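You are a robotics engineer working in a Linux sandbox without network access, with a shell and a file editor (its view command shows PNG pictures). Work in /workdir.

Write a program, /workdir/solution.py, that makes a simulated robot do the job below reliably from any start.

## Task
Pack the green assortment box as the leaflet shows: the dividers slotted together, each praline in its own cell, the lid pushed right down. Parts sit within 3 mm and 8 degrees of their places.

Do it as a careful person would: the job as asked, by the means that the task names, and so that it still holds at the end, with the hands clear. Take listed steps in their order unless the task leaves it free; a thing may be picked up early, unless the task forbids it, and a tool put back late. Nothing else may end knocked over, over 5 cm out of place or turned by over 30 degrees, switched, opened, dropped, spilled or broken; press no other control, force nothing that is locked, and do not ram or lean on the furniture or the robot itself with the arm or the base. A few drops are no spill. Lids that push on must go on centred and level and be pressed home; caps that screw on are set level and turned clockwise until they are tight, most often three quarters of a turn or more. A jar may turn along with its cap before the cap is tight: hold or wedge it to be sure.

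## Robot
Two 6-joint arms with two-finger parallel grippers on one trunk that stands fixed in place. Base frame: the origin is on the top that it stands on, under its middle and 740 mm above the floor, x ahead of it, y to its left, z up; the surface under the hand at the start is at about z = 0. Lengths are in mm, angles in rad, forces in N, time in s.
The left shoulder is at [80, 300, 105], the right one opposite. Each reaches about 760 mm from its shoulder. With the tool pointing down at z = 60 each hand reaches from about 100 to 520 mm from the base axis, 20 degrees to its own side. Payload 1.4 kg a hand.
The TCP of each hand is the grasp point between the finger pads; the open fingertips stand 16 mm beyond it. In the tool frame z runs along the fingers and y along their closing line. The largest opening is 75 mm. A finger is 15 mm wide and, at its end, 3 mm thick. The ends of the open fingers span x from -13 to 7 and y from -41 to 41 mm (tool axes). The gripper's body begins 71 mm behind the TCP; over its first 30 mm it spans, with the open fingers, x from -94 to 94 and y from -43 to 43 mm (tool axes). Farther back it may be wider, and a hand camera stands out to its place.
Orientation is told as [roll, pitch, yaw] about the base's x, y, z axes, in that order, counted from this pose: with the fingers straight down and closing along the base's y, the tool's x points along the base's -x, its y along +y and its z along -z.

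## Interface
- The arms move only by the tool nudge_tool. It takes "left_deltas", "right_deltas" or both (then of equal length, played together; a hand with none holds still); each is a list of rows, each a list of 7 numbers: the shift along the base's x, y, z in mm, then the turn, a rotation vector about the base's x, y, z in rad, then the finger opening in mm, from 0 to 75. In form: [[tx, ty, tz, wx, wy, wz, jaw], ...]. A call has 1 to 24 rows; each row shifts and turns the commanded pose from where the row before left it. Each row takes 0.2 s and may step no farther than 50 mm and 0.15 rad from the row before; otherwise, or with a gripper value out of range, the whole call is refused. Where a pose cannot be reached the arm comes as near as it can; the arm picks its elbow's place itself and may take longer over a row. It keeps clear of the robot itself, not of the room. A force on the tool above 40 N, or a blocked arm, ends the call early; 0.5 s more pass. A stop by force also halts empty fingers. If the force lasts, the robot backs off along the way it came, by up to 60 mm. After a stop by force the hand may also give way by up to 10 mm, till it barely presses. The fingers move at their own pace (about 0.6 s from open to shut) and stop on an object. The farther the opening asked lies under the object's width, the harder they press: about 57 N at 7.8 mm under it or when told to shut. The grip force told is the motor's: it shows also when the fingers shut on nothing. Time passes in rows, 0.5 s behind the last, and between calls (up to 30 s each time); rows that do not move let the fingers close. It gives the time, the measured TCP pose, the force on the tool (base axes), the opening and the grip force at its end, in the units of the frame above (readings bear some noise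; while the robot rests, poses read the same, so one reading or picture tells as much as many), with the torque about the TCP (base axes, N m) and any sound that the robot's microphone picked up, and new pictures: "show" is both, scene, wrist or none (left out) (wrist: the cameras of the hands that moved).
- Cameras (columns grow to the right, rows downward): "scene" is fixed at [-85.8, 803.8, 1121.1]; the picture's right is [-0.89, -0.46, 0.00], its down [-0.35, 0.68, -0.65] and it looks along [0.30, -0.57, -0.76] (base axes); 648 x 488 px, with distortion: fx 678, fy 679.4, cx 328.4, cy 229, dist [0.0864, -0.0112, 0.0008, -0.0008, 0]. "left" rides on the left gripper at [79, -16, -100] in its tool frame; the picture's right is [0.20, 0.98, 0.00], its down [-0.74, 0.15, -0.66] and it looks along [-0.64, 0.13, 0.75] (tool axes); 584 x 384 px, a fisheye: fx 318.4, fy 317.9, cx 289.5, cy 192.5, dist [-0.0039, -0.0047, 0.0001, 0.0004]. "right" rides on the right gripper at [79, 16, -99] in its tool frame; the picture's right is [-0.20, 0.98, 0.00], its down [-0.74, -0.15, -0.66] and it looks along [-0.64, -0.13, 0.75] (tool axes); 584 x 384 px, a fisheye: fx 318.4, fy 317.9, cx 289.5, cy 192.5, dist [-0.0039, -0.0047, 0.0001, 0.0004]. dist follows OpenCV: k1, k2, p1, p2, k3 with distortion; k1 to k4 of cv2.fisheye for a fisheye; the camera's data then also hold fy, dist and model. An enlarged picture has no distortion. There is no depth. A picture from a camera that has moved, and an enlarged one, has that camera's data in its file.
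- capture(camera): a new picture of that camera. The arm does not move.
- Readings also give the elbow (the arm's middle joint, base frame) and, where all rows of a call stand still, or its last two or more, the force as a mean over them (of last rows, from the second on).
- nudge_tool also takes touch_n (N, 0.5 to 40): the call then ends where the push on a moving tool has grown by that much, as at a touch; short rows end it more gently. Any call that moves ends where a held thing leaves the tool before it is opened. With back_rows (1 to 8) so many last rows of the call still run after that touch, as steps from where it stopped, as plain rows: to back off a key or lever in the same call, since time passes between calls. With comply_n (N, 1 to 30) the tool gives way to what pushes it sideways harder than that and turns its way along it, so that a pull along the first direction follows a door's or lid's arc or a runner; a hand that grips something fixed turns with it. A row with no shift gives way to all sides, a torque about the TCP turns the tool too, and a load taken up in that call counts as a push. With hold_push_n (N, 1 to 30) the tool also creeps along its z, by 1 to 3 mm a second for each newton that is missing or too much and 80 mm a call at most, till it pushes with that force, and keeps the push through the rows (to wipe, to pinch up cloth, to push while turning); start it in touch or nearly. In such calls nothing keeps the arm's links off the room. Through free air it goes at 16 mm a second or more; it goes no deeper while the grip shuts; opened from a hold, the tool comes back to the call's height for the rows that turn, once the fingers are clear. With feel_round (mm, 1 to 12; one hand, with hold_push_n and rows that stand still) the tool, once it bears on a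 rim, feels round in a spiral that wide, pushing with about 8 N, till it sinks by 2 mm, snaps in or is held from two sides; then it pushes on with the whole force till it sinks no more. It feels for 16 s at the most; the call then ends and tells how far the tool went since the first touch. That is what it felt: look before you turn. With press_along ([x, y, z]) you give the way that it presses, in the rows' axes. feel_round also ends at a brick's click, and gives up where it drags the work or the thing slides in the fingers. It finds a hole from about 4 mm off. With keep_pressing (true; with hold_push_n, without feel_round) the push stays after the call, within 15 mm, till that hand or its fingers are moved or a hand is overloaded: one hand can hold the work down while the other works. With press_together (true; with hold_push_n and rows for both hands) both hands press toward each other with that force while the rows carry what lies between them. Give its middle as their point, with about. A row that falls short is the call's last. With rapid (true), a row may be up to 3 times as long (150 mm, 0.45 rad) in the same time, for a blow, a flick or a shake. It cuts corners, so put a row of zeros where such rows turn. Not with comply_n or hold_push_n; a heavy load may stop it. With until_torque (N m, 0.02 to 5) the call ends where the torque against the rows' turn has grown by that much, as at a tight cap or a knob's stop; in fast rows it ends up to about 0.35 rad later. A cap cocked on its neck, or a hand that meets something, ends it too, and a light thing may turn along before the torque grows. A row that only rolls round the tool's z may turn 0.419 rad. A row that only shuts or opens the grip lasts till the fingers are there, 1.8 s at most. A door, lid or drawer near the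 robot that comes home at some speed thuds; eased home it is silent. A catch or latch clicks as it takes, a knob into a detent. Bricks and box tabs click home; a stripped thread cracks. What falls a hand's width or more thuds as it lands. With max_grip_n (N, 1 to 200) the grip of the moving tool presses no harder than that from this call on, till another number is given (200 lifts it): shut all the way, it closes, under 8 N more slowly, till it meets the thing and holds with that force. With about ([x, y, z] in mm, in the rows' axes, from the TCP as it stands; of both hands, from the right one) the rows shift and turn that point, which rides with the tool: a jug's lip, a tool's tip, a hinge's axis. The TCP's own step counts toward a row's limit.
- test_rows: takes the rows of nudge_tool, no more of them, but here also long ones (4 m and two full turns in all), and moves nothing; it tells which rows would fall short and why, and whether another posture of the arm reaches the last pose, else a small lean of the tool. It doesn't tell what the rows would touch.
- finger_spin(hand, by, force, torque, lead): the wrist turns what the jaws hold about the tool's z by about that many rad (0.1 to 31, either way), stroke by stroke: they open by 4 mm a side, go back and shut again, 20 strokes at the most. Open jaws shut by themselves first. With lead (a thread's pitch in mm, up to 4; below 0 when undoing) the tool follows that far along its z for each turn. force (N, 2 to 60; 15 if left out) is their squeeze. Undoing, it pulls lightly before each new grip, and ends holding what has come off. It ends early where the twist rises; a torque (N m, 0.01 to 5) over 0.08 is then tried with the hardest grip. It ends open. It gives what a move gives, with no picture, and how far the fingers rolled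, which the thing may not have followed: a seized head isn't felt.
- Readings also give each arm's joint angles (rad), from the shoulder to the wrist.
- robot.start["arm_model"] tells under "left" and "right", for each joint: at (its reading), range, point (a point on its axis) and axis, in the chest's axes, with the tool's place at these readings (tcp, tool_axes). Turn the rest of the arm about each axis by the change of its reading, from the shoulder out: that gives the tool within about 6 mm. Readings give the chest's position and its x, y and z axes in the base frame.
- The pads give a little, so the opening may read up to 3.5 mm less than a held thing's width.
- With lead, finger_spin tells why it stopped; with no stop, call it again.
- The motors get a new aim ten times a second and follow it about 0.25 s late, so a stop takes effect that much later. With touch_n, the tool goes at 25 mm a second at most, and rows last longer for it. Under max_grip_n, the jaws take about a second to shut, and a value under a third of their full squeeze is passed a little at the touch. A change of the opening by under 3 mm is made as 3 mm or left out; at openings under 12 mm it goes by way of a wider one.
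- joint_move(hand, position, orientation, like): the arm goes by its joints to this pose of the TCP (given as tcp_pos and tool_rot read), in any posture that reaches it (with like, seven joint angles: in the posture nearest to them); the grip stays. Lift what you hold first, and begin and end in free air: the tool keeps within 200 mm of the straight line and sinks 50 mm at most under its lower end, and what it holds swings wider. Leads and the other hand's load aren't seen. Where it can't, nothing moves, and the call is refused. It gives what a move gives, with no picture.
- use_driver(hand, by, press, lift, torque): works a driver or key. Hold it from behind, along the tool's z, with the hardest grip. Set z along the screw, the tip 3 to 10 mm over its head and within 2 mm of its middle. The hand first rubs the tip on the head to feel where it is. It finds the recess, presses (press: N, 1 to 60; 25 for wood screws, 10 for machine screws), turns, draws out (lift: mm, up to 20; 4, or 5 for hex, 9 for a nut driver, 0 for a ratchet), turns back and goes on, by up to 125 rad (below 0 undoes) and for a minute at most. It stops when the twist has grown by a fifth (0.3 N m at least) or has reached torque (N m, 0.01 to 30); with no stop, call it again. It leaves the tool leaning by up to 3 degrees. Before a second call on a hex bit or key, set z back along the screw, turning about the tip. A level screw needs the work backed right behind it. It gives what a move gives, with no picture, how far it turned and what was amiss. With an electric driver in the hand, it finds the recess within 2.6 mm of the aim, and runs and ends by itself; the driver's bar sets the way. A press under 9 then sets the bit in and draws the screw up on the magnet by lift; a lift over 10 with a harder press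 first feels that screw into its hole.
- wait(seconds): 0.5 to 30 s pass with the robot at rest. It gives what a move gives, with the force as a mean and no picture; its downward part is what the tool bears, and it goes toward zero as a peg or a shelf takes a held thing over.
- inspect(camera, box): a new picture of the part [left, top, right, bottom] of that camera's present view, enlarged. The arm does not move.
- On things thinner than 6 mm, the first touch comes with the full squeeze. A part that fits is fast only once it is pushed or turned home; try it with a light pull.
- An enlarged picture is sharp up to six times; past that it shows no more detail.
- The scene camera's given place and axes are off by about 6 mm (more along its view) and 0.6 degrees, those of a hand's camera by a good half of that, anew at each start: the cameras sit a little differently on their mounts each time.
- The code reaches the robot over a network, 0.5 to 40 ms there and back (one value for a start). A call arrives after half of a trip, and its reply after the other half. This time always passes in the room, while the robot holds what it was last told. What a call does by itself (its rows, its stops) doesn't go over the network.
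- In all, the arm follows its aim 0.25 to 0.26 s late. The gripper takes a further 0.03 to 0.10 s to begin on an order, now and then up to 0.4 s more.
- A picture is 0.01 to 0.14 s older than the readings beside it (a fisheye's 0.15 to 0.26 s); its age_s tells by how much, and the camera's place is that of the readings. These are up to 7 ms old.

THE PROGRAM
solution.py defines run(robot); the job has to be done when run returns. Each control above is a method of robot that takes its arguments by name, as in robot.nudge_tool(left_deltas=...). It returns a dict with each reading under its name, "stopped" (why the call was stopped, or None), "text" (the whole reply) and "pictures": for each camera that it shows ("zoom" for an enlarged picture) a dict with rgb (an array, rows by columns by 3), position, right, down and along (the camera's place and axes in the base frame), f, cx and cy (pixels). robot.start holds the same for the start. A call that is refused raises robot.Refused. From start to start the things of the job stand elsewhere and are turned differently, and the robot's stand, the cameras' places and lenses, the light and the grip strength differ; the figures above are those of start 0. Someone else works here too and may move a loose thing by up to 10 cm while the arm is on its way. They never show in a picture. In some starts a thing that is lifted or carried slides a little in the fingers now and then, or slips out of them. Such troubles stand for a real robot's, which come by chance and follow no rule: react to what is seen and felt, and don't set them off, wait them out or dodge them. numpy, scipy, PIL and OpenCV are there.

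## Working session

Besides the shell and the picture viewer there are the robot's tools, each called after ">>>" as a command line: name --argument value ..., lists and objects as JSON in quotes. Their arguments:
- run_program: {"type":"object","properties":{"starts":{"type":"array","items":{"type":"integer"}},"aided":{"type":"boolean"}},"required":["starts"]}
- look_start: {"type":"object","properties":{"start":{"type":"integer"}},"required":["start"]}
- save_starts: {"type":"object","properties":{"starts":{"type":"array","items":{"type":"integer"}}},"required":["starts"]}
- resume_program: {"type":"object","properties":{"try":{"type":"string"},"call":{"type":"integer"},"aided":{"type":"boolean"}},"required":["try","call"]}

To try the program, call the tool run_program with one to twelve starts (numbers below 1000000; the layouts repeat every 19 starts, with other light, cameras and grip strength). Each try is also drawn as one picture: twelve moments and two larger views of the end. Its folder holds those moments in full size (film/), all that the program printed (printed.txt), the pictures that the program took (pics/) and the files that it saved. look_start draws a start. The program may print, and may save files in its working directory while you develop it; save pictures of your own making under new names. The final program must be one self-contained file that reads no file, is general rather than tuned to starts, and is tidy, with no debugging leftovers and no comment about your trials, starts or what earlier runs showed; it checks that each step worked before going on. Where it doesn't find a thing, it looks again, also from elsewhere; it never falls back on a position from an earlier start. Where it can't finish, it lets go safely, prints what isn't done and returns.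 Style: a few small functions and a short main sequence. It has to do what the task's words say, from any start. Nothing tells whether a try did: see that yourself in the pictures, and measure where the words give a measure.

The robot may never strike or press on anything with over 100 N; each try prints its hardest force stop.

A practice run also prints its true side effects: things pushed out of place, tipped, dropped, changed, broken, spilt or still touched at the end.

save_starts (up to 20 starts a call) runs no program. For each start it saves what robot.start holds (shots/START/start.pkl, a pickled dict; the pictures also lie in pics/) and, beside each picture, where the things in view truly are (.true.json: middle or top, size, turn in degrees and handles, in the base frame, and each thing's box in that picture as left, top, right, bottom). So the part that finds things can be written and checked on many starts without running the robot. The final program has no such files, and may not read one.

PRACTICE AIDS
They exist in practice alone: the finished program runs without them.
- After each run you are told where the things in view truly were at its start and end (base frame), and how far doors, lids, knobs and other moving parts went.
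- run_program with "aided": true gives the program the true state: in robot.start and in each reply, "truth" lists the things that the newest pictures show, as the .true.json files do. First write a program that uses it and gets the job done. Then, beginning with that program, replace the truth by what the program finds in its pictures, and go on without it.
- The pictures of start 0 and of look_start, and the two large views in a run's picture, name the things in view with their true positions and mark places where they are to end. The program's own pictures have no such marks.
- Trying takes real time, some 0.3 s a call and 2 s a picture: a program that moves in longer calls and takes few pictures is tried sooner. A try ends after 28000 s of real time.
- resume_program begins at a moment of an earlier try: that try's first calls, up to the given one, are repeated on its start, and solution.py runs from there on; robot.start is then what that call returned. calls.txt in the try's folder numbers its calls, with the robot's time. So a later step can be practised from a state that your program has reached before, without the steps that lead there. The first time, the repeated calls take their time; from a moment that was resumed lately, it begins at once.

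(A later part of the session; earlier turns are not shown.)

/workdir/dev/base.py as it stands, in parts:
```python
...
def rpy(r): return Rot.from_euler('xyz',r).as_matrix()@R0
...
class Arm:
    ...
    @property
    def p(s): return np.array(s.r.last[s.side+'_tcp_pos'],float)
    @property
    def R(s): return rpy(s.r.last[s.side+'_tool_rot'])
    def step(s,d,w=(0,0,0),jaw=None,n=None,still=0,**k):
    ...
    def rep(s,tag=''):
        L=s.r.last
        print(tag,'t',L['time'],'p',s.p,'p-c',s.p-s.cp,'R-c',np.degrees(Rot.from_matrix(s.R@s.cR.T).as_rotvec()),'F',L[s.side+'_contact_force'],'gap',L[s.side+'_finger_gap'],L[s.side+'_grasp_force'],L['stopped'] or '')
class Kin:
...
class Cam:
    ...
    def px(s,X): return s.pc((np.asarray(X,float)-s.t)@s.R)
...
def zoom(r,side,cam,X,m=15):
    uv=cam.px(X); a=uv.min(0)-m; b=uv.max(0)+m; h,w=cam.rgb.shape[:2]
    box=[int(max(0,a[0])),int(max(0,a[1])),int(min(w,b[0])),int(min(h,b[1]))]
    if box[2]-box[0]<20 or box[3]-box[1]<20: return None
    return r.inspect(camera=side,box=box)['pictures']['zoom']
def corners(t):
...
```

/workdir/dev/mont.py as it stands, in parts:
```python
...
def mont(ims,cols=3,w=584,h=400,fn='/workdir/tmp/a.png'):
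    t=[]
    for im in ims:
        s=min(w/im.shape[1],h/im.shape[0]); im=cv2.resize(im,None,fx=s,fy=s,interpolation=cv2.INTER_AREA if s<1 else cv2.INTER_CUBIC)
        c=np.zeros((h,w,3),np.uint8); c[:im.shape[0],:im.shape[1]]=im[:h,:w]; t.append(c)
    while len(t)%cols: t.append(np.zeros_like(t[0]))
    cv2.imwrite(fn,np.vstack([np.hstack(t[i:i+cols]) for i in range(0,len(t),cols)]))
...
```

View /workdir/tmp/a.png

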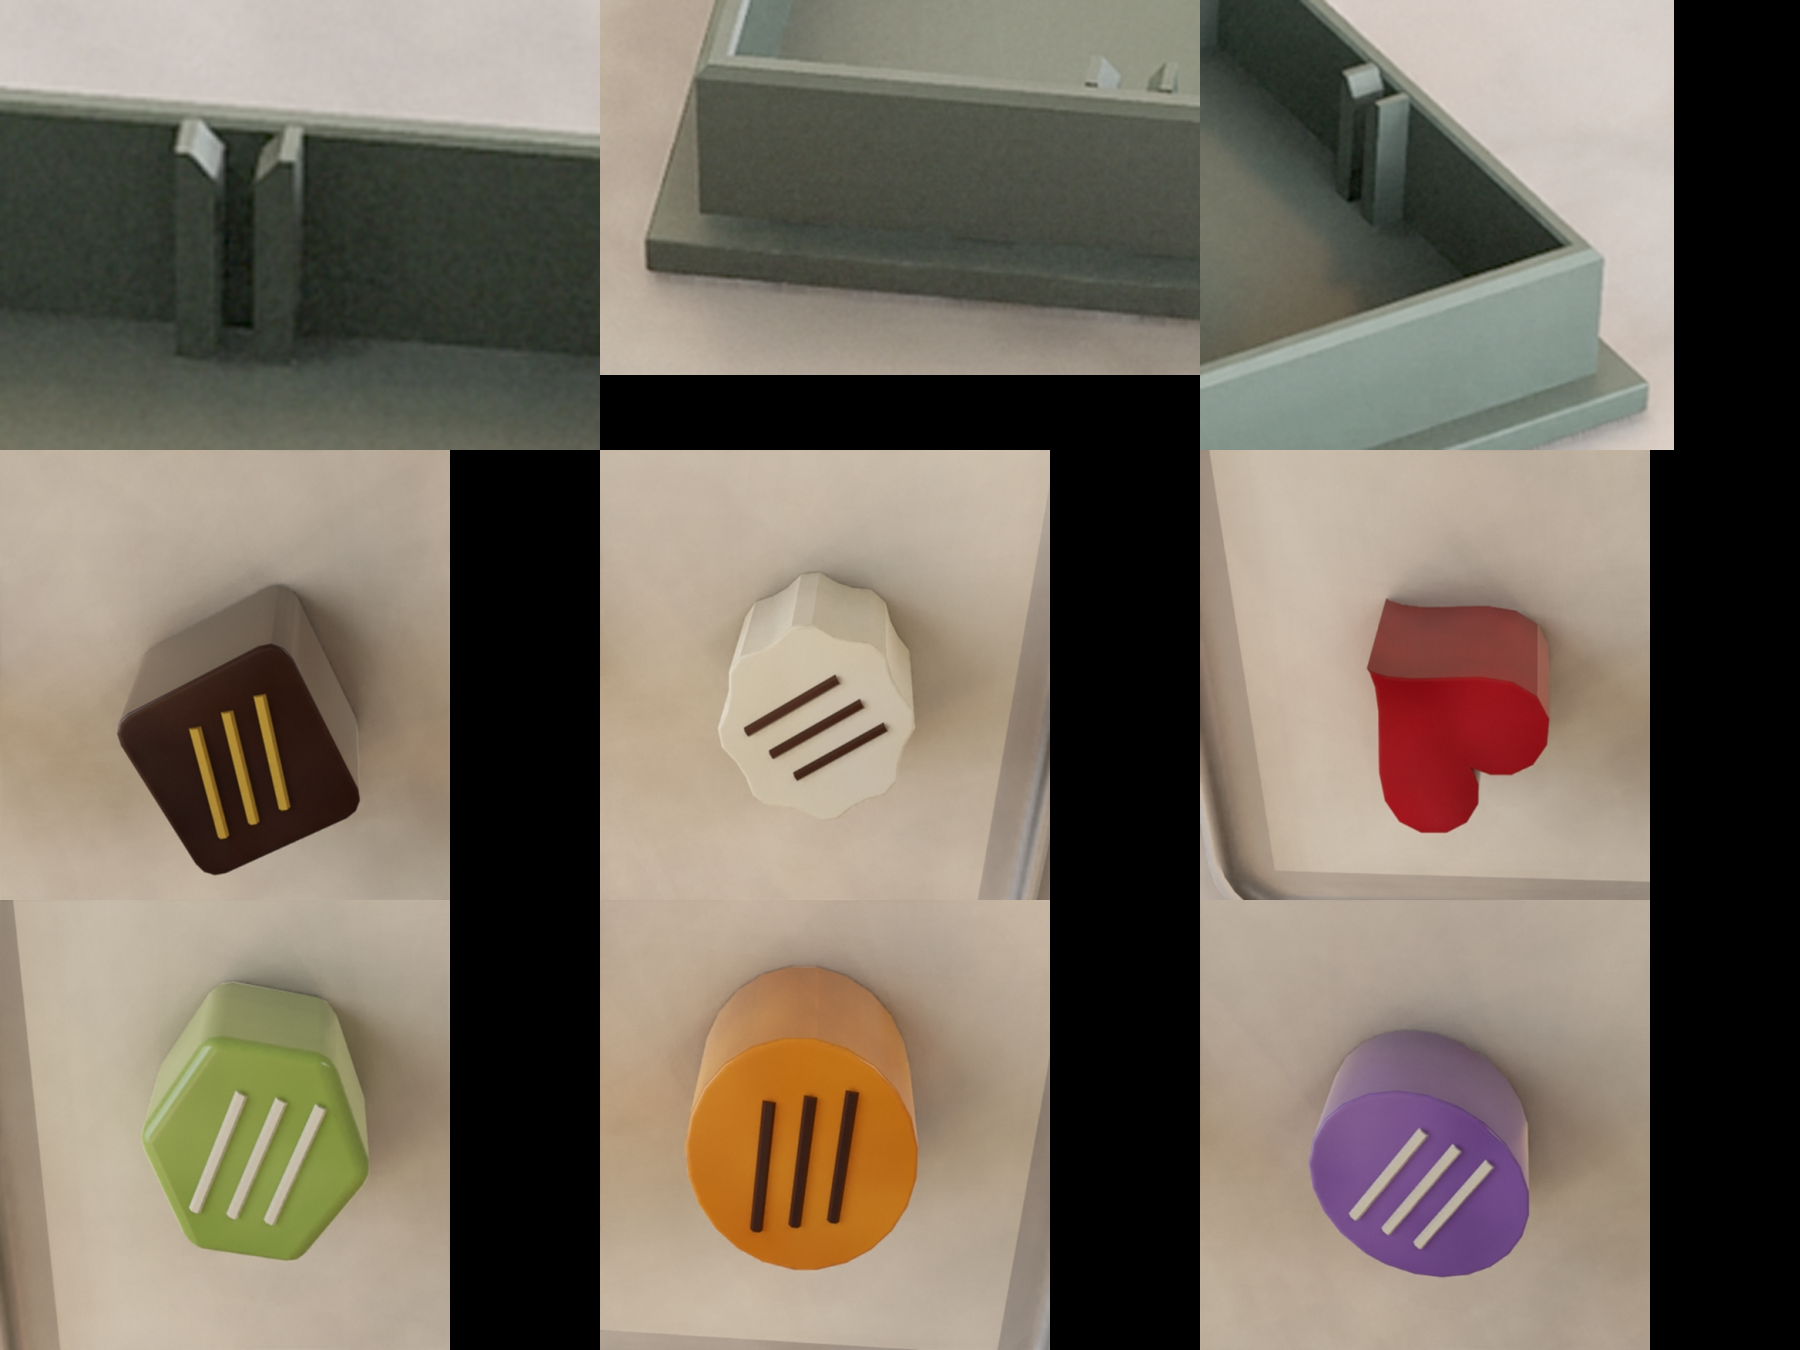

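```bash
cd /workdir; cat > dev/fit.py <<'EOF'
from base import *
from scipy.spatial import ConvexHull
from scipy.ndimage import gaussian_filter1d
def unit(v): return v/(np.linalg.norm(v,axis=-1,keepdims=True)+1e-12)
def pose(p=(0,0,0),R=np.eye(3)):
    T=np.eye(4); T[:3,:3]=R; T[:3,3]=p; return T
def tf(T,X): return np.asarray(X,float)@T[:3,:3].T+T[:3,3]
def rz(a): return Rot.from_rotvec([0,0,a]).as_matrix()
def twist(x): return pose(x[:3],Rot.from_rotvec(x[3:]).as_matrix())
def log6(T): return np.r_[T[:3,3],Rot.from_matrix(T[:3,:3]).as_rotvec()]
inv=np.linalg.inv
def rect(x,y,z): return np.array([[x,y,z],[-x,y,z],[-x,-y,z],[x,-y,z]],float)
def loop(P): return [(P[i-1],P[i]) for i in range(len(P))]
class Shape:
    def __init__(s,solids,edges,step=2.0,counts=None):
        s.solids=solids; s.edges=np.array(edges,float).reshape(-1,2,3)
        s.planes=[np.unique(ConvexHull(v).equations.round(5),axis=0) for v in solids]
        L=np.linalg.norm(s.edges[:,1]-s.edges[:,0],axis=1)
        s.counts=np.maximum(1,np.round(L/step)).astype(int) if counts is None else counts
        s.id=np.repeat(np.arange(len(L)),s.counts)
        f=np.concatenate([(np.arange(n)+.5)/n for n in s.counts]+[[]])[:,None]
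        e=s.edges[s.id]; s.pts=e[:,0]*(1-f)+e[:,1]*f; s.tan=unit(e[:,1]-e[:,0])
    def blocks(s,eye,X,grow=-0.08):
        hit=np.zeros(len(X),bool)
        for E in s.planes:
            f0=E[:,:3]@eye+E[:,3]-grow; f1=X@E[:,:3].T+E[:,3]-grow
            with np.errstate(all='ignore'): t=f0/(f0-f1)
            a=np.where(f0>0,np.where(f1<0,t,2),0).max(1); b=np.where((f0<=0)&(f1>0),t,1).min(1)
            hit|=a<b
        return hit
def visible(shape,T,cam,others=()):
    eye=tf(inv(T),cam.t); W=tf(T,shape.pts); uv=cam.px(W); h,w=cam.rgb.shape[:2]
    ok=(uv>3).all(1)&(uv<[w-4,h-4]).all(1)&~shape.blocks(eye,shape.pts)
    for o,To,grow in others: ok&=~o.blocks(tf(inv(To),cam.t),tf(inv(To),W),grow)
    k=np.flatnonzero(ok); P=shape.pts[k]; m=unit(np.cross(shape.tan[k],P-eye))
    sd=[shape.blocks(eye,eye+(P+sg*0.35*m-eye)*3) for sg in (1,-1)]
    side=sd[1].astype(int)-sd[0]
    m=m*np.where(side<0,-1,1)[:,None]
    t=unit(cam.px(tf(T,P+.2*shape.tan[k]))-uv[k]); n=np.c_[-t[:,1],t[:,0]]
    d=((cam.px(tf(T,P+.2*m))-uv[k])*n).sum(1)
    return k,uv[k],n*np.sign(d)[:,None],side!=0,abs(d)/.2
def profile(img,uv,n,R):
    s=np.arange(-R-1,R+2); xy=(uv[:,None]+n[:,None]*s[:,None]).astype(np.float32)
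    p=cv2.remap(img,xy[...,0],xy[...,1],cv2.INTER_LINEAR,borderMode=cv2.BORDER_REPLICATE)
    return p
def pool(a,ids,k):
    out=a.copy(); c=np.ones(len(a))
    for j in range(1,k+1):
        same=ids[j:]==ids[:-j]; m=same.reshape(-1,*[1]*(a.ndim-1))
        out[j:]+=a[:-j]*m; out[:-j]+=a[j:]*m; c[j:]+=same; c[:-j]+=same
    return out/c.reshape(-1,*[1]*(a.ndim-1))
def peak(score,reach):
    R=score.shape[1]//2; s=np.arange(-R,R+1)
    loc=np.zeros_like(score,bool); loc[:,1:-1]=(score[:,1:-1]>=score[:,2:])&(score[:,1:-1]>score[:,:-2])
    w=score*loc*np.exp(-.5*(s/reach[:,None])**2)
    j=np.clip(w.argmax(1),1,2*R-1); i=np.arange(len(j)); a,b,c=score[i,j-1],score[i,j],score[i,j+1]
    return j-R+np.clip(.5*(a-c)/np.minimum(a-2*b+c,-1e-9),-1,1),w[i,j]
def measure(shape,T,cam,reach,others=(),outline=False):
    k,uv,n,sil,sc=visible(shape,T,cam,others)
    if outline: k,uv,n,sc,sil=k[sil],uv[sil],n[sil],sc[sil],sil[sil]
    if not hasattr(cam,'soft'): cam.soft=cv2.GaussianBlur(np.sqrt(cam.rgb.astype(np.float32)/255),(0,0),0.7)
    rp=np.maximum(reach*sc,1.2); R=int(np.ceil(2*rp.max()))+1
    p=profile(cam.soft,uv,n,R); g=pool((p[:,2:]-p[:,:-2])/2,shape.id[k],2)
    score=np.where(sil[:,None],np.maximum(g.mean(2),0),np.sqrt((g**2).mean(2)))
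    d,st=peak(score,rp)
    return k,uv+n*d[:,None],n,np.clip(st/0.02,0,1)**2,sc,sil
def fit(shape,T,cam,reaches=(8,4,2,1,.5,.3),others=(),outline=False,sig=(30,30,30,.2,.2,.3)):
    T0=T.copy(); W=1/np.array(sig)
    for reach in reaches:
        k,uv,n,w,sc,sil=measure(shape,T,cam,reach,others,outline or reach>.9)
        P=shape.pts[k]; f=lambda T:((cam.px(tf(T,P))-uv)*n).sum(1)/sc
        for it in range(5):
            r=f(T); J=np.array([(f(T@twist(e*h))-r)/h for e,h in zip(np.eye(6),[.01]*3+[1e-4]*3)]).T
            c=reach*(1,.7,.5,.35,.35)[it]; ww=w/(1+(r/c)**2)/c**2
            T=T@twist(-np.linalg.solve(J.T@(J*ww[:,None])+np.diag(W**2),J.T@(ww*r)+W**2*log6(inv(T0)@T)))
    r=f(T)
    return T,np.mean((w>.3)&(abs(r)<.4))
def draw(im,shape,T,cam,others=(),s=1,col=None):
    k,uv,n,sil,sc=visible(shape,T,cam,others)
    for p,q in zip(uv,sil): cv2.circle(im,tuple(np.round(((p+.5)*s-.5)*16).astype(int)),12,col or ((0,0,255) if q else (0,255,255)),-1,cv2.LINE_AA,4)
    return im
def bgr(cam,s=1,gamma=1): return cv2.resize((255*(cam.rgb[:,:,::-1]/255.)**gamma).astype(np.uint8),None,fx=s,fy=s,interpolation=cv2.INTER_CUBIC)
def box_shape(P,counts=None):
    fx,fy,fz,ox,oy,ix,iy,H,co,coz,ci,ciz,fl=P
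    rings=[rect(fx,fy,0),rect(fx,fy,fz),rect(ox,oy,fz),rect(ox,oy,H-coz),rect(ox-co,oy-co,H),rect(ix+ci,iy+ci,H),rect(ix,iy,H-ciz),rect(ix,iy,fl)]
    solids=[np.vstack(rings[:2])]+[np.vstack([r[[i-1,i]] for r in rings[2:]]) for i in range(4)]
    edges=sum([loop(r) for r in rings],[])+[(rings[a][i],rings[a+1][i]) for a in (0,2,6) for i in range(4)]
    return Shape(solids,edges,2,counts)
BOXP=np.array([63.5,44.5,3,59.5,40.5,56.5,37.5,21,1,1,1,1,3.])
def finger_shape(gap):
    S=[]
    for sg in (1,-1):
        g=gap/2
        v=[[x,sg*(g+t),z] for z,x0,x1,th in((17,-8,4,3.5),(-8,-13,8,9)) for x in (x0,x1) for t in (0,th)]
        S.append(np.array(v,float))
        v=[[x,sg*(g+t),z] for z,x0,x1,th in((-8,-13,8,9),(-55,-25,22,30),(-75,-25,25,30)) for x in (x0,x1) for t in (0,th)]
        S.append(np.array(v,float))
    return Shape(S,[])
def green(rgb):
    f=cv2.GaussianBlur(rgb.astype(np.float32),(0,0),1.2)+4
    return (f[...,1]>f[...,0]*0.98)&(f.mean(2)<150)
def tool(o,side): return pose(o[side+'_tcp_pos'],rpy(o[side+'_tool_rot']))
def views(log):
    last={}; out=[]
    for n,k,o in log:
        last.update({a:b for a,b in o.items() if a!='pictures'})
        for c,p in (o.get('pictures') or {}).items():
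            cam=Cam(p); cam.name=k.get('camera') if c=='zoom' else c; cam.zoom=c=='zoom'; cam.read=dict(last); out.append(cam)
    return out
def fingers(cam,grow=1.0):
    if cam.name=='scene': return []
    return [(finger_shape(cam.read[cam.name+'_finger_gap']),tool(cam.read,cam.name),grow)]
EOF
cat > dev/t1.py <<'EOF'
import sys; sys.path.insert(0,'/workdir/dev')
from fit import *; from mont import mont
log=pickle.load(open('runs/010_start14/log.pkl','rb')); V=views(log)
S=box_shape(BOXP); ims=[]
T0=pose([227,57,0],rz(np.radians(171)))
res={}
for i in list(range(7,23))+list(range(51,63)):
    c=V[i]; oth=fingers(c)
    T,q=fit(S,res[i-1] if c.zoom else T0,c,(2,1,.5,.3) if c.zoom else (12,8,6,4,2,1,.5,.3),oth)
    res[i]=T
    print(i,T[:3,3]-T0[:3,3],np.degrees(Rot.from_matrix(T[:3,:3]@T0[:3,:3].T).as_rotvec()),round(q,2))
    if c.zoom: ims.append(draw(bgr(c,1,.7),S,T,c,oth))
mont(ims[:6]+ims[-6:],4,480,480)
pickle.dump(res,open('tmp/res.pkl','wb'))
EOF
time python3 dev/t1.py
```

```text
7 [-11.43 -15.49  -7.38] [-10.27   3.84  -2.48] 0.3
8 [-11.69 -15.71  -8.42] [-8.85  2.31 -2.16] 0.34
9 [ -4.89 -12.09  -6.24] [-6.7   1.55 -0.12] 0.29
10 [ -4.48 -11.94  -6.73] [-5.92  1.76 -0.4 ] 0.35
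11 [ -6.94 -10.68  -1.74] [-3.15  1.62 -2.03] 0.32
12 [-6.54 -8.98 -0.01] [-1.2   1.05 -1.84] 0.35
13 [-3.29 -8.26 -8.39] [-1.56 11.04 -1.32] 0.26
14 [-2.63 -8.42 -7.96] [-1.51 11.13 -1.49] 0.37
15 [-5.36 -7.31  0.52] [-2.87  1.53 -0.21] 0.55
16 [-5.49 -6.88  1.47] [-3.13  1.04 -0.57] 0.5
17 [ 0.11 -4.31 -8.96] [0.78 7.14 0.36] 0.22
18 [ 0.57 -4.43 -9.16] [0.78 7.32 0.59] 0.25
19 [ -8.46 -13.07   2.02] [-3.13  2.1  -0.74] 0.44
20 [ -8.38 -12.47   2.86] [-3.33  1.1  -0.99] 0.5
21 [  0.97   0.27 -10.44] [-16.32   0.8   -0.31] 0.17
22 [  0.35   1.11 -10.26] [-16.82   0.3   -1.31] 0.17
51 [  5.73 -12.74  -8.33] [-3.32  1.73  1.57] 0.34
52 [  5.87 -12.58  -8.77] [-3.45  1.73  1.54] 0.45
53 [ 10.32  -4.18 -13.91] [-19.31  -1.94   3.21] 0.27
54 [ 10.18  -4.13 -13.2 ] [-20.14  -1.61   3.12] 0.26
55 [  7.1    1.88 -13.57] [-17.88   0.65   2.28] 0.2
56 [  7.26   2.31 -13.68] [-18.3   -0.39   1.8 ] 0.2
57 [  5.06  -7.73 -13.09] [-21.66  -0.32   1.34] 0.18
58 [  4.92  -6.43 -13.3 ] [-21.8    0.54   1.65] 0.2
59 [  5.42   2.29 -11.2 ] [-15.98   9.66   7.31] 0.19
60 [  5.24   1.79 -10.8 ] [-16.22   9.53   6.88] 0.21
61 [ -6.09  -9.41 -14.59] [-0.83 -2.68  2.3 ] 0.22
62 [ -6.37  -9.88 -14.16] [-3.21 -1.86  2.79] 0.28
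real	0m2.510s
user	0m2.426s
sys	0m0.252s
```

View /workdir/tmp/a.png

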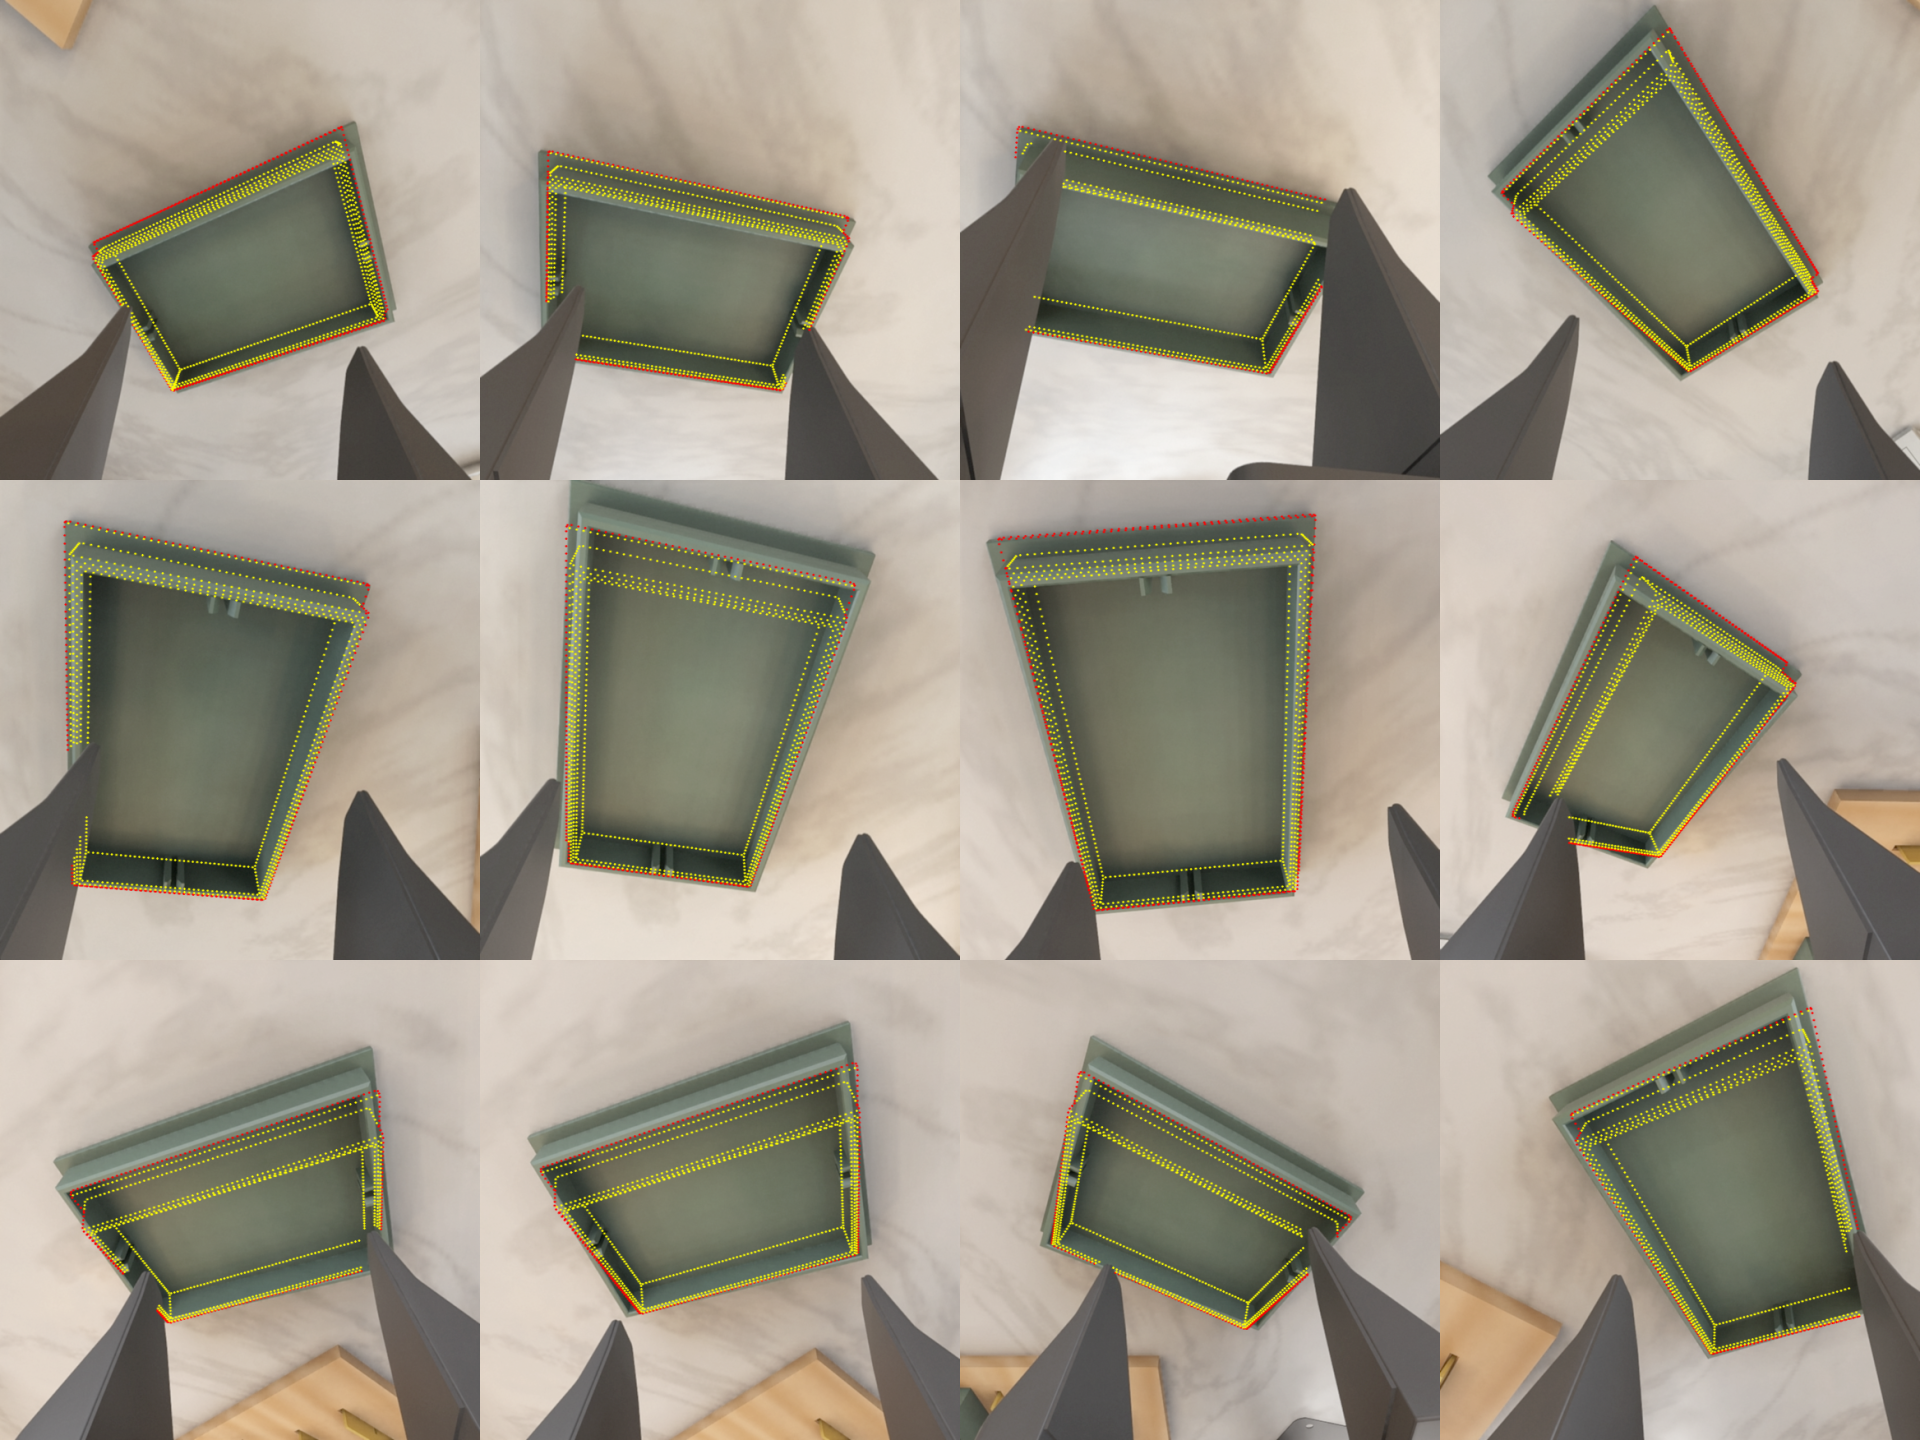

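```bash
cd /workdir; cat >> dev/fit.py <<'EOF'
def white_of(rgb):
    f=np.log(cv2.GaussianBlur(rgb.astype(np.float32),(0,0),2)[::3,::3].reshape(-1,3)+4)
    f=f[(f[:,1]>np.percentile(f[:,1],50))&(abs(f[:,0]-f[:,2]-.1)<.35)]
    return np.exp(np.median(f-f[:,1:2],0)+np.median(f[:,1]))
def chroma(rgb,white,blur=1.0):
    f=np.log((cv2.GaussianBlur(rgb.astype(np.float32),(0,0),blur)+4)/white.astype(np.float32))
    return f[...,1]-f[...,0],f[...,1]-f[...,2],f[...,1]
EOF
cat > dev/t2.py <<'EOF'
import sys; sys.path.insert(0,'/workdir/dev')
from fit import *; from mont import mont
import json
rows={}
for s in range(20):
    st=pickle.load(open(f'shots/{s}/start.pkl','rb'))
    print(s,*[white_of(st['pictures'][c]['rgb']).round() for c in ('scene','left','right')])
ims=[]
for s in (0,3,5,13,17,2):
    st=pickle.load(open(f'shots/{s}/start.pkl','rb'))
    for c in ('scene','left'):
        rgb=st['pictures'][c]['rgb']; a,b,l=chroma(rgb,white_of(rgb))
        ims.append(cv2.applyColorMap(np.clip(a*400+128,0,255).astype(np.uint8),cv2.COLORMAP_TURBO))
mont(ims,4,480,360)
EOF
time python3 dev/t2.py
```

```text
0 [169. 152. 138.] [186. 164. 147.] [195. 185. 177.]
1 [229. 215. 207.] [179. 175. 167.] [194. 196. 197.]
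2 [185. 177. 177.] [148. 139. 136.] [187. 182. 183.]
3 [195. 179. 161.] [199. 186. 173.] [221. 197. 184.]
4 [190. 169. 153.] [206. 186. 164.] [202. 192. 184.]
5 [185. 159. 141.] [182. 164. 143.] [236. 222. 212.]
6 [170. 156. 150.] [187. 173. 162.] [178. 163. 157.]
7 [189. 183. 183.] [197. 177. 167.] [209. 198. 191.]
8 [179. 160. 146.] [171. 153. 134.] [212. 202. 198.]
9 [190. 177. 162.] [186. 174. 159.] [210. 198. 189.]
10 [176. 165. 155.] [221. 195. 175.] [214. 192. 179.]
11 [188. 173. 162.] [197. 179. 161.] [201. 192. 183.]
12 [181. 176. 174.] [179. 164. 154.] [183. 191. 196.]
13 [140. 132. 126.] [178. 161. 146.] [184. 171. 162.]
14 [191. 175. 164.] [197. 182. 164.] [199. 188. 178.]
15 [193. 171. 158.] [184. 177. 171.] [231. 226. 227.]
16 [182. 174. 167.] [168. 152. 145.] [216. 210. 211.]
17 [173. 159. 146.] [180. 161. 142.] [172. 162. 152.]
18 [180. 172. 169.] [149. 135. 125.] [197. 187. 180.]
19 [197. 185. 171.] [199. 190. 178.] [188. 180. 171.]
real	0m0.832s
user	0m0.924s
sys	0m0.094s
```

View /workdir/tmp/a.png

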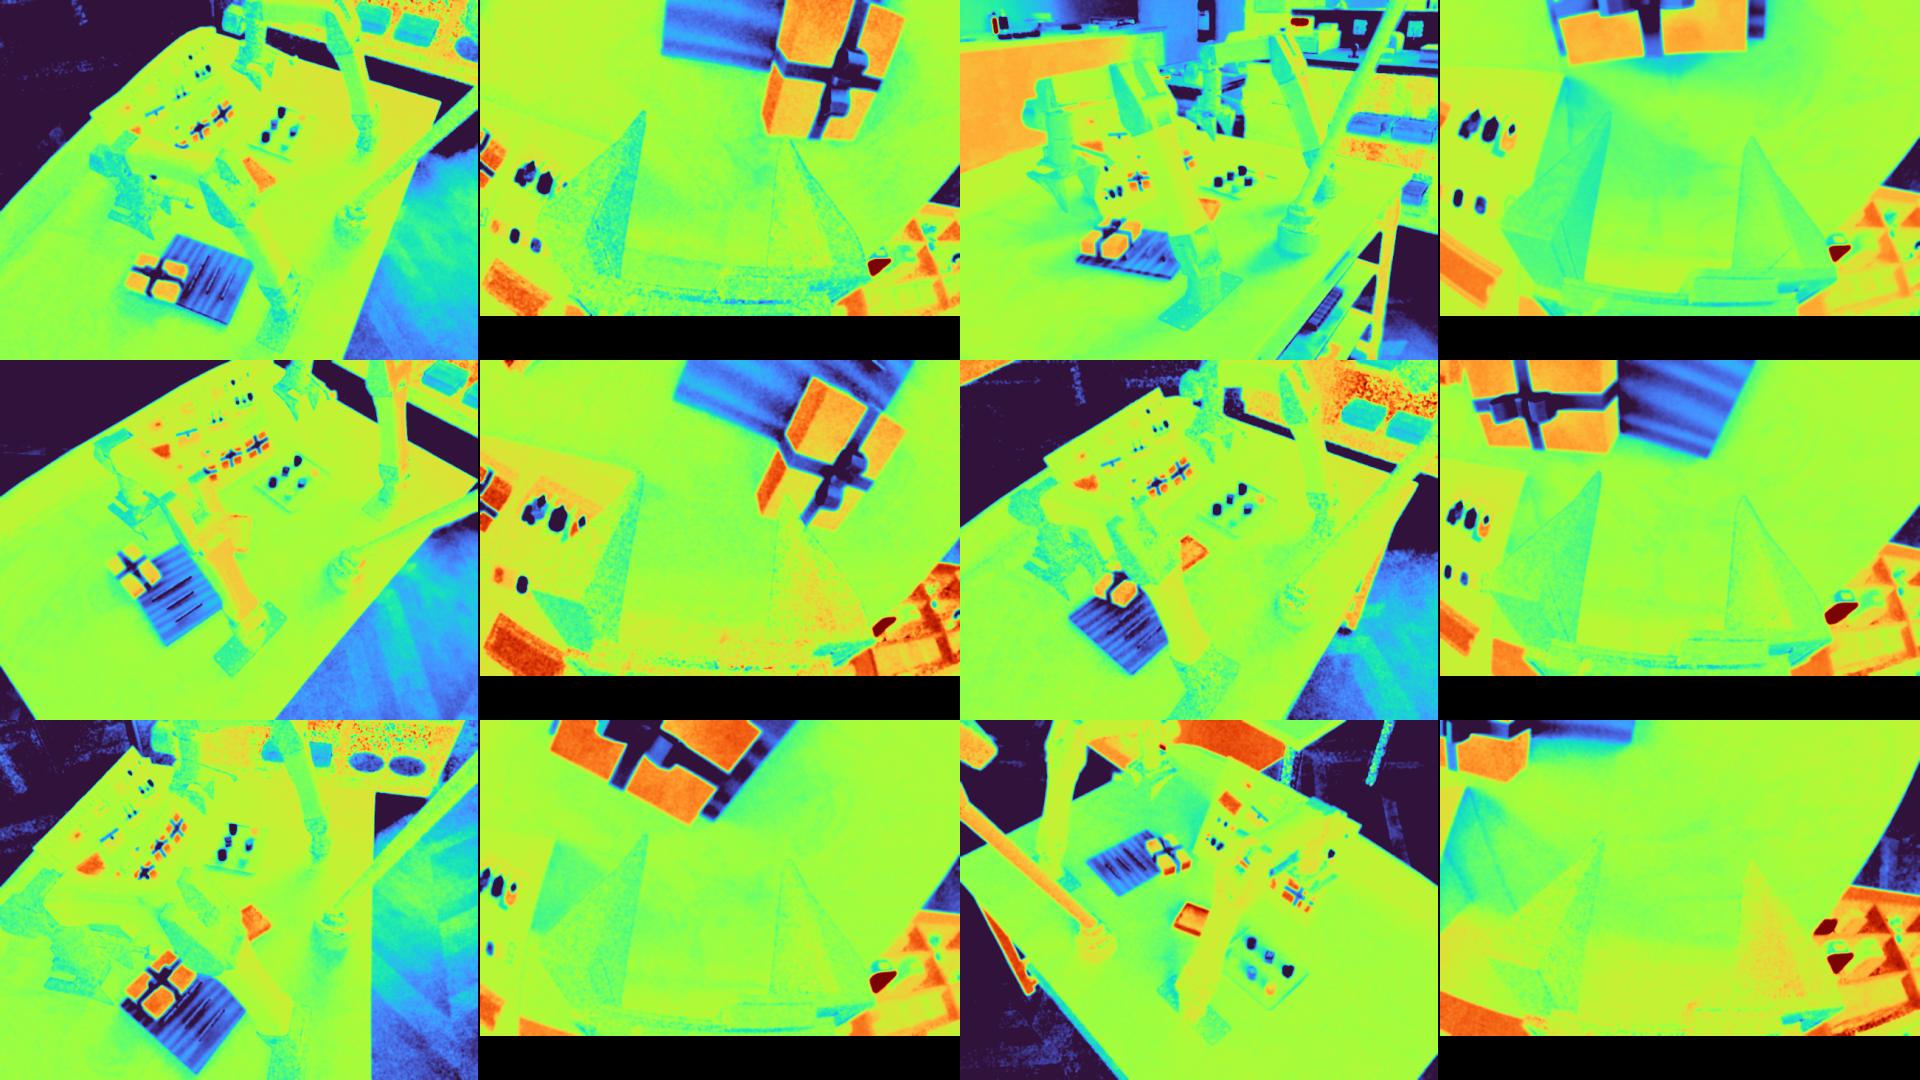

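```bash
cd /workdir; python3 - <<'EOF'
s=open('dev/fit.py').read()
s=s.replace('''def measure(shape,T,cam,reach,others=(),outline=False):
    k,uv,n,sil,sc=visible(shape,T,cam,others)
    if outline: k''','''def measure(shape,T,cam,reach,others=(),outline=False,mask=None):
    k,uv,n,sil,sc=visible(shape,T,cam,others)
    if outline: k''')
s=s.replace('''    d,st=peak(score,rp)
''','''    if mask is not None:
        p=profile(mask,uv,n,R); score=np.maximum(pool(p[:,:-2]-p[:,2:],shape.id[k],1),0)*.1
    d,st=peak(score,rp)
''')
s=s.replace("outline=False,sig=","outline=False,mask=None,sig=").replace("others,outline or reach>.9)","others,outline or reach>.9,mask if reach>1.5 else None)")
s+='''
def green_mask(cam,white):
    a,b,l=chroma(cam.rgb,white,1.0)
    return cv2.GaussianBlur(((a>0.06)&(l<-0.3)&(b<0.5)).astype(np.float32),(0,0),1.5)
'''
open('dev/fit.py','w').write(s)
EOF
cat > dev/t1.py <<'EOF'
import sys; sys.path.insert(0,'/workdir/dev')
from fit import *; from mont import mont
log=pickle.load(open('runs/010_start14/log.pkl','rb')); V=views(log)
W={c.name:white_of(c.rgb) for c in V[:3]}
S=box_shape(BOXP); ims=[]
T0=pose([227,57,0],rz(np.radians(171)))
res={}; data=[]
for i in list(range(7,23))+list(range(51,63)):
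    c=V[i]; oth=fingers(c,2); m=green_mask(c,W[c.name])
    T,q=fit(S,res[i-1] if c.zoom else T0,c,(2,1,.5,.3) if c.zoom else (14,10,6,4,2,1,.5,.3),oth,mask=m)
    res[i]=T; data.append([c,T,oth])
for s in (16,6,10,14):
    o=pickle.load(open(f'runs/004_start{s}/out.pkl','rb')); c=Cam(o['assortment box0']); t=o['truth'][0]; c.name='scene'; c.zoom=True
    T,q=fit(S,pose([*t['centre'][:2],0],rz(np.radians(t['yaw']))),c,(14,10,6,4,2,1,.5,.3),mask=green_mask(c,white_of(c.rgb)),sig=(10,10,10,.02,.02,.05))
    data.append([c,T,[]])
P=BOXP.copy(); cnt=S.counts
def solve(make,P,data,reaches,psig,cnt,P0):
  for reach in reaches:
    S=make(P,cnt); M=[measure(S,T,c,reach,oth) for c,T,oth in data]
    for it in range(3):
        S=make(P,cnt); dS=[(make(P+e*.01,cnt).pts-S.pts)/.01 for e in np.eye(len(P))]
        n=len(P); H=np.zeros((n+6*len(data),)*2); g=np.zeros(len(H)); rs=[]
        for v,((c,T,oth),(k,uv,nn,w,sc,sil)) in enumerate(zip(data,M)):
            f=lambda T,X:((c.px(tf(T,X))-uv)*nn).sum(1)/sc
            X=S.pts[k]; r=f(T,X)
            J=np.array([(f(T,X+d[k]*.01)-r)/.01 for d in dS]+[(f(T@twist(e*h),X)-r)/h for e,h in zip(np.eye(6),[.01]*3+[1e-4]*3)]).T
            cc=reach*.5; ww=w/(1+(r/cc)**2)/cc**2; idx=np.r_[:n,n+6*v:n+6*v+6]
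            H[np.ix_(idx,idx)]+=J.T@(J*ww[:,None]); g[idx]+=J.T@(ww*r); rs.append(r[w>.5])
        H[:n,:n]+=np.diag(1/psig**2); g[:n]+=(P-P0)/psig**2
        d=-np.linalg.solve(H+1e-6*np.eye(len(H)),g); P=P+d[:n]
        for v,x in enumerate(data): x[1]=x[1]@twist(d[n+6*v:n+6*v+6])
    print(reach,P,np.median(abs(np.concatenate(rs))))
  return P
Z=[d for d in data if d[0].zoom]
P=solve(box_shape,P,Z,(1,.7,.5,.4,.3,.3,.25,.2,.2),np.array([.0001]+[1]*12),cnt,BOXP)
S=box_shape(P,cnt)
for d in data:
    c,T,oth=d; T,q=fit(S,T,c,(1,.5,.3,.2),oth)
    print(c.name,c.zoom,T[:3,3]-T0[:3,3],np.degrees(Rot.from_matrix(T[:3,:3]@T0[:3,:3].T).as_rotvec()),round(q,2)); d[1]=T
mont([draw(bgr(c,1.5,.7),S,T,c,oth,1.5) for c,T,oth in [Z[4],Z[10],Z[-4],Z[-2]]],2,950,800)
pickle.dump((P,data),open('tmp/res.pkl','wb'))
EOF
time python3 dev/t1.py
```

```text
1 [63.5  44.38  3.77 59.08 40.15 56.18 37.09 21.26  0.83  1.42  0.54  0.9   3.85] 0.1385789590102413
0.7 [63.5  44.36  3.98 59.1  40.14 56.18 37.1  21.16  0.81  1.15  0.16  0.61  4.03] 0.10149102460451748
0.5 [63.5  44.38  4.12 59.14 40.15 56.21 37.11 21.04  0.82  0.96  0.01  0.4   4.1 ] 0.08200850993826168
0.4 [63.5  44.39  4.2  59.17 40.15 56.24 37.1  20.98  0.82  0.87 -0.04  0.3   4.16] 0.07262176981075932
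0.3 [63.5  44.39  4.23 59.19 40.14 56.24 37.1  20.93  0.79  0.8  -0.05  0.25  4.16] 0.0638488823457811
0.3 [63.5  44.39  4.24 59.19 40.14 56.25 37.1  20.86  0.73  0.73 -0.04  0.19  4.16] 0.05890530981893282
0.25 [63.5  44.4   4.24 59.18 40.14 56.26 37.08 20.75  0.56  0.63 -0.03  0.1   4.16] 0.04728253532103582
0.2 [63.5  44.41  4.24 59.18 40.14 56.25 37.06 20.7   0.41  0.56 -0.01  0.01  4.21] 0.04341022374211567
0.2 [63.5  44.41  4.24 59.19 40.14 56.26 37.06 20.67  0.31  0.52  0.   -0.04  4.22] 0.04212346495694382
left False [ -7.22 -12.95  -2.07] [ 0.11  0.19 -2.05] 0.55
left True [ -7.43 -13.74  -0.16] [-2.14  1.32 -2.23] 0.77
left False [-5.59 -9.34 -0.56] [-2.2   1.92 -0.5 ] 0.58
left True [-5.21 -9.25 -0.2 ] [-2.44  1.21 -0.46] 0.64
left False [-7.54 -8.58 -0.06] [-1.42  0.61 -1.56] 0.46
left True [-5.55 -8.1   2.43] [-2.54  1.04 -1.66] 0.62
left False [-9.27 -6.68 -3.98] [-0.97  0.37 -0.73] 0.51
left True [-8.87 -6.5   0.77] [-1.76  1.36 -0.92] 0.83
left False [-5.6  -7.47  1.41] [-3.15  0.92 -0.37] 0.77
left True [-5.67 -6.74  1.64] [-3.08  0.78 -0.51] 0.83
left False [-10.21  -2.61   1.72] [-1.54  1.52 -1.17] 0.68
left True [-9.65 -3.01  2.35] [-2.03  1.46 -1.21] 0.89
left False [ -7.95 -13.21   2.12] [-3.69  0.91 -0.95] 0.71
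left True [ -8.36 -12.11   2.31] [-3.53  1.08 -1.01] 0.83
left False [-8.08 -7.99  1.42] [-2.48  0.61 -0.53] 0.76
left True [-8.34 -7.8   2.18] [-2.98  0.8  -0.59] 0.91
right False [  4.76 -13.9   -4.36] [-1.31  3.    1.8 ] 0.65
right True [  4.84 -13.64  -3.57] [-2.31  3.17  1.72] 0.83
right False [  8.   -10.26  -5.18] [-1.7   2.23  4.49] 0.69
right True [ 8.   -9.98 -4.65] [-1.92  2.5   4.57] 0.81
right False [ 5.97 -9.7  -4.64] [-2.18  2.22  3.89] 0.76
right True [ 5.7  -9.48 -4.07] [-2.44  2.41  3.97] 0.87
right False [  3.47 -16.63  -3.88] [-3.26  2.63  3.36] 0.72
right True [  3.61 -15.41  -3.53] [-3.19  2.64  3.32] 0.88
right False [ 5.99 -7.9  -3.97] [-1.33  2.34  4.68] 0.75
right True [ 5.56 -8.37 -3.53] [-1.68  2.4   4.42] 0.91
right False [  4.   -11.18  -5.9 ] [-2.4   2.21  4.51] 0.7
right True [  3.58 -11.27  -6.01] [-1.86  2.43  4.71] 0.84
scene True [ 70.35  88.31 -10.5 ] [  0.47   0.84 170.52] 0.85
scene True [79.81 -3.09 -9.49] [ -0.1    0.53 -21.07] 0.81
scene True [ 41.79 -37.51   9.21] [  0.26  -0.39 -40.64] 0.83
scene True [-8.23 -2.08 -9.99] [-0.02  0.69  0.67] 0.74
real	0m5.984s
user	0m5.662s
sys	0m0.487s
```

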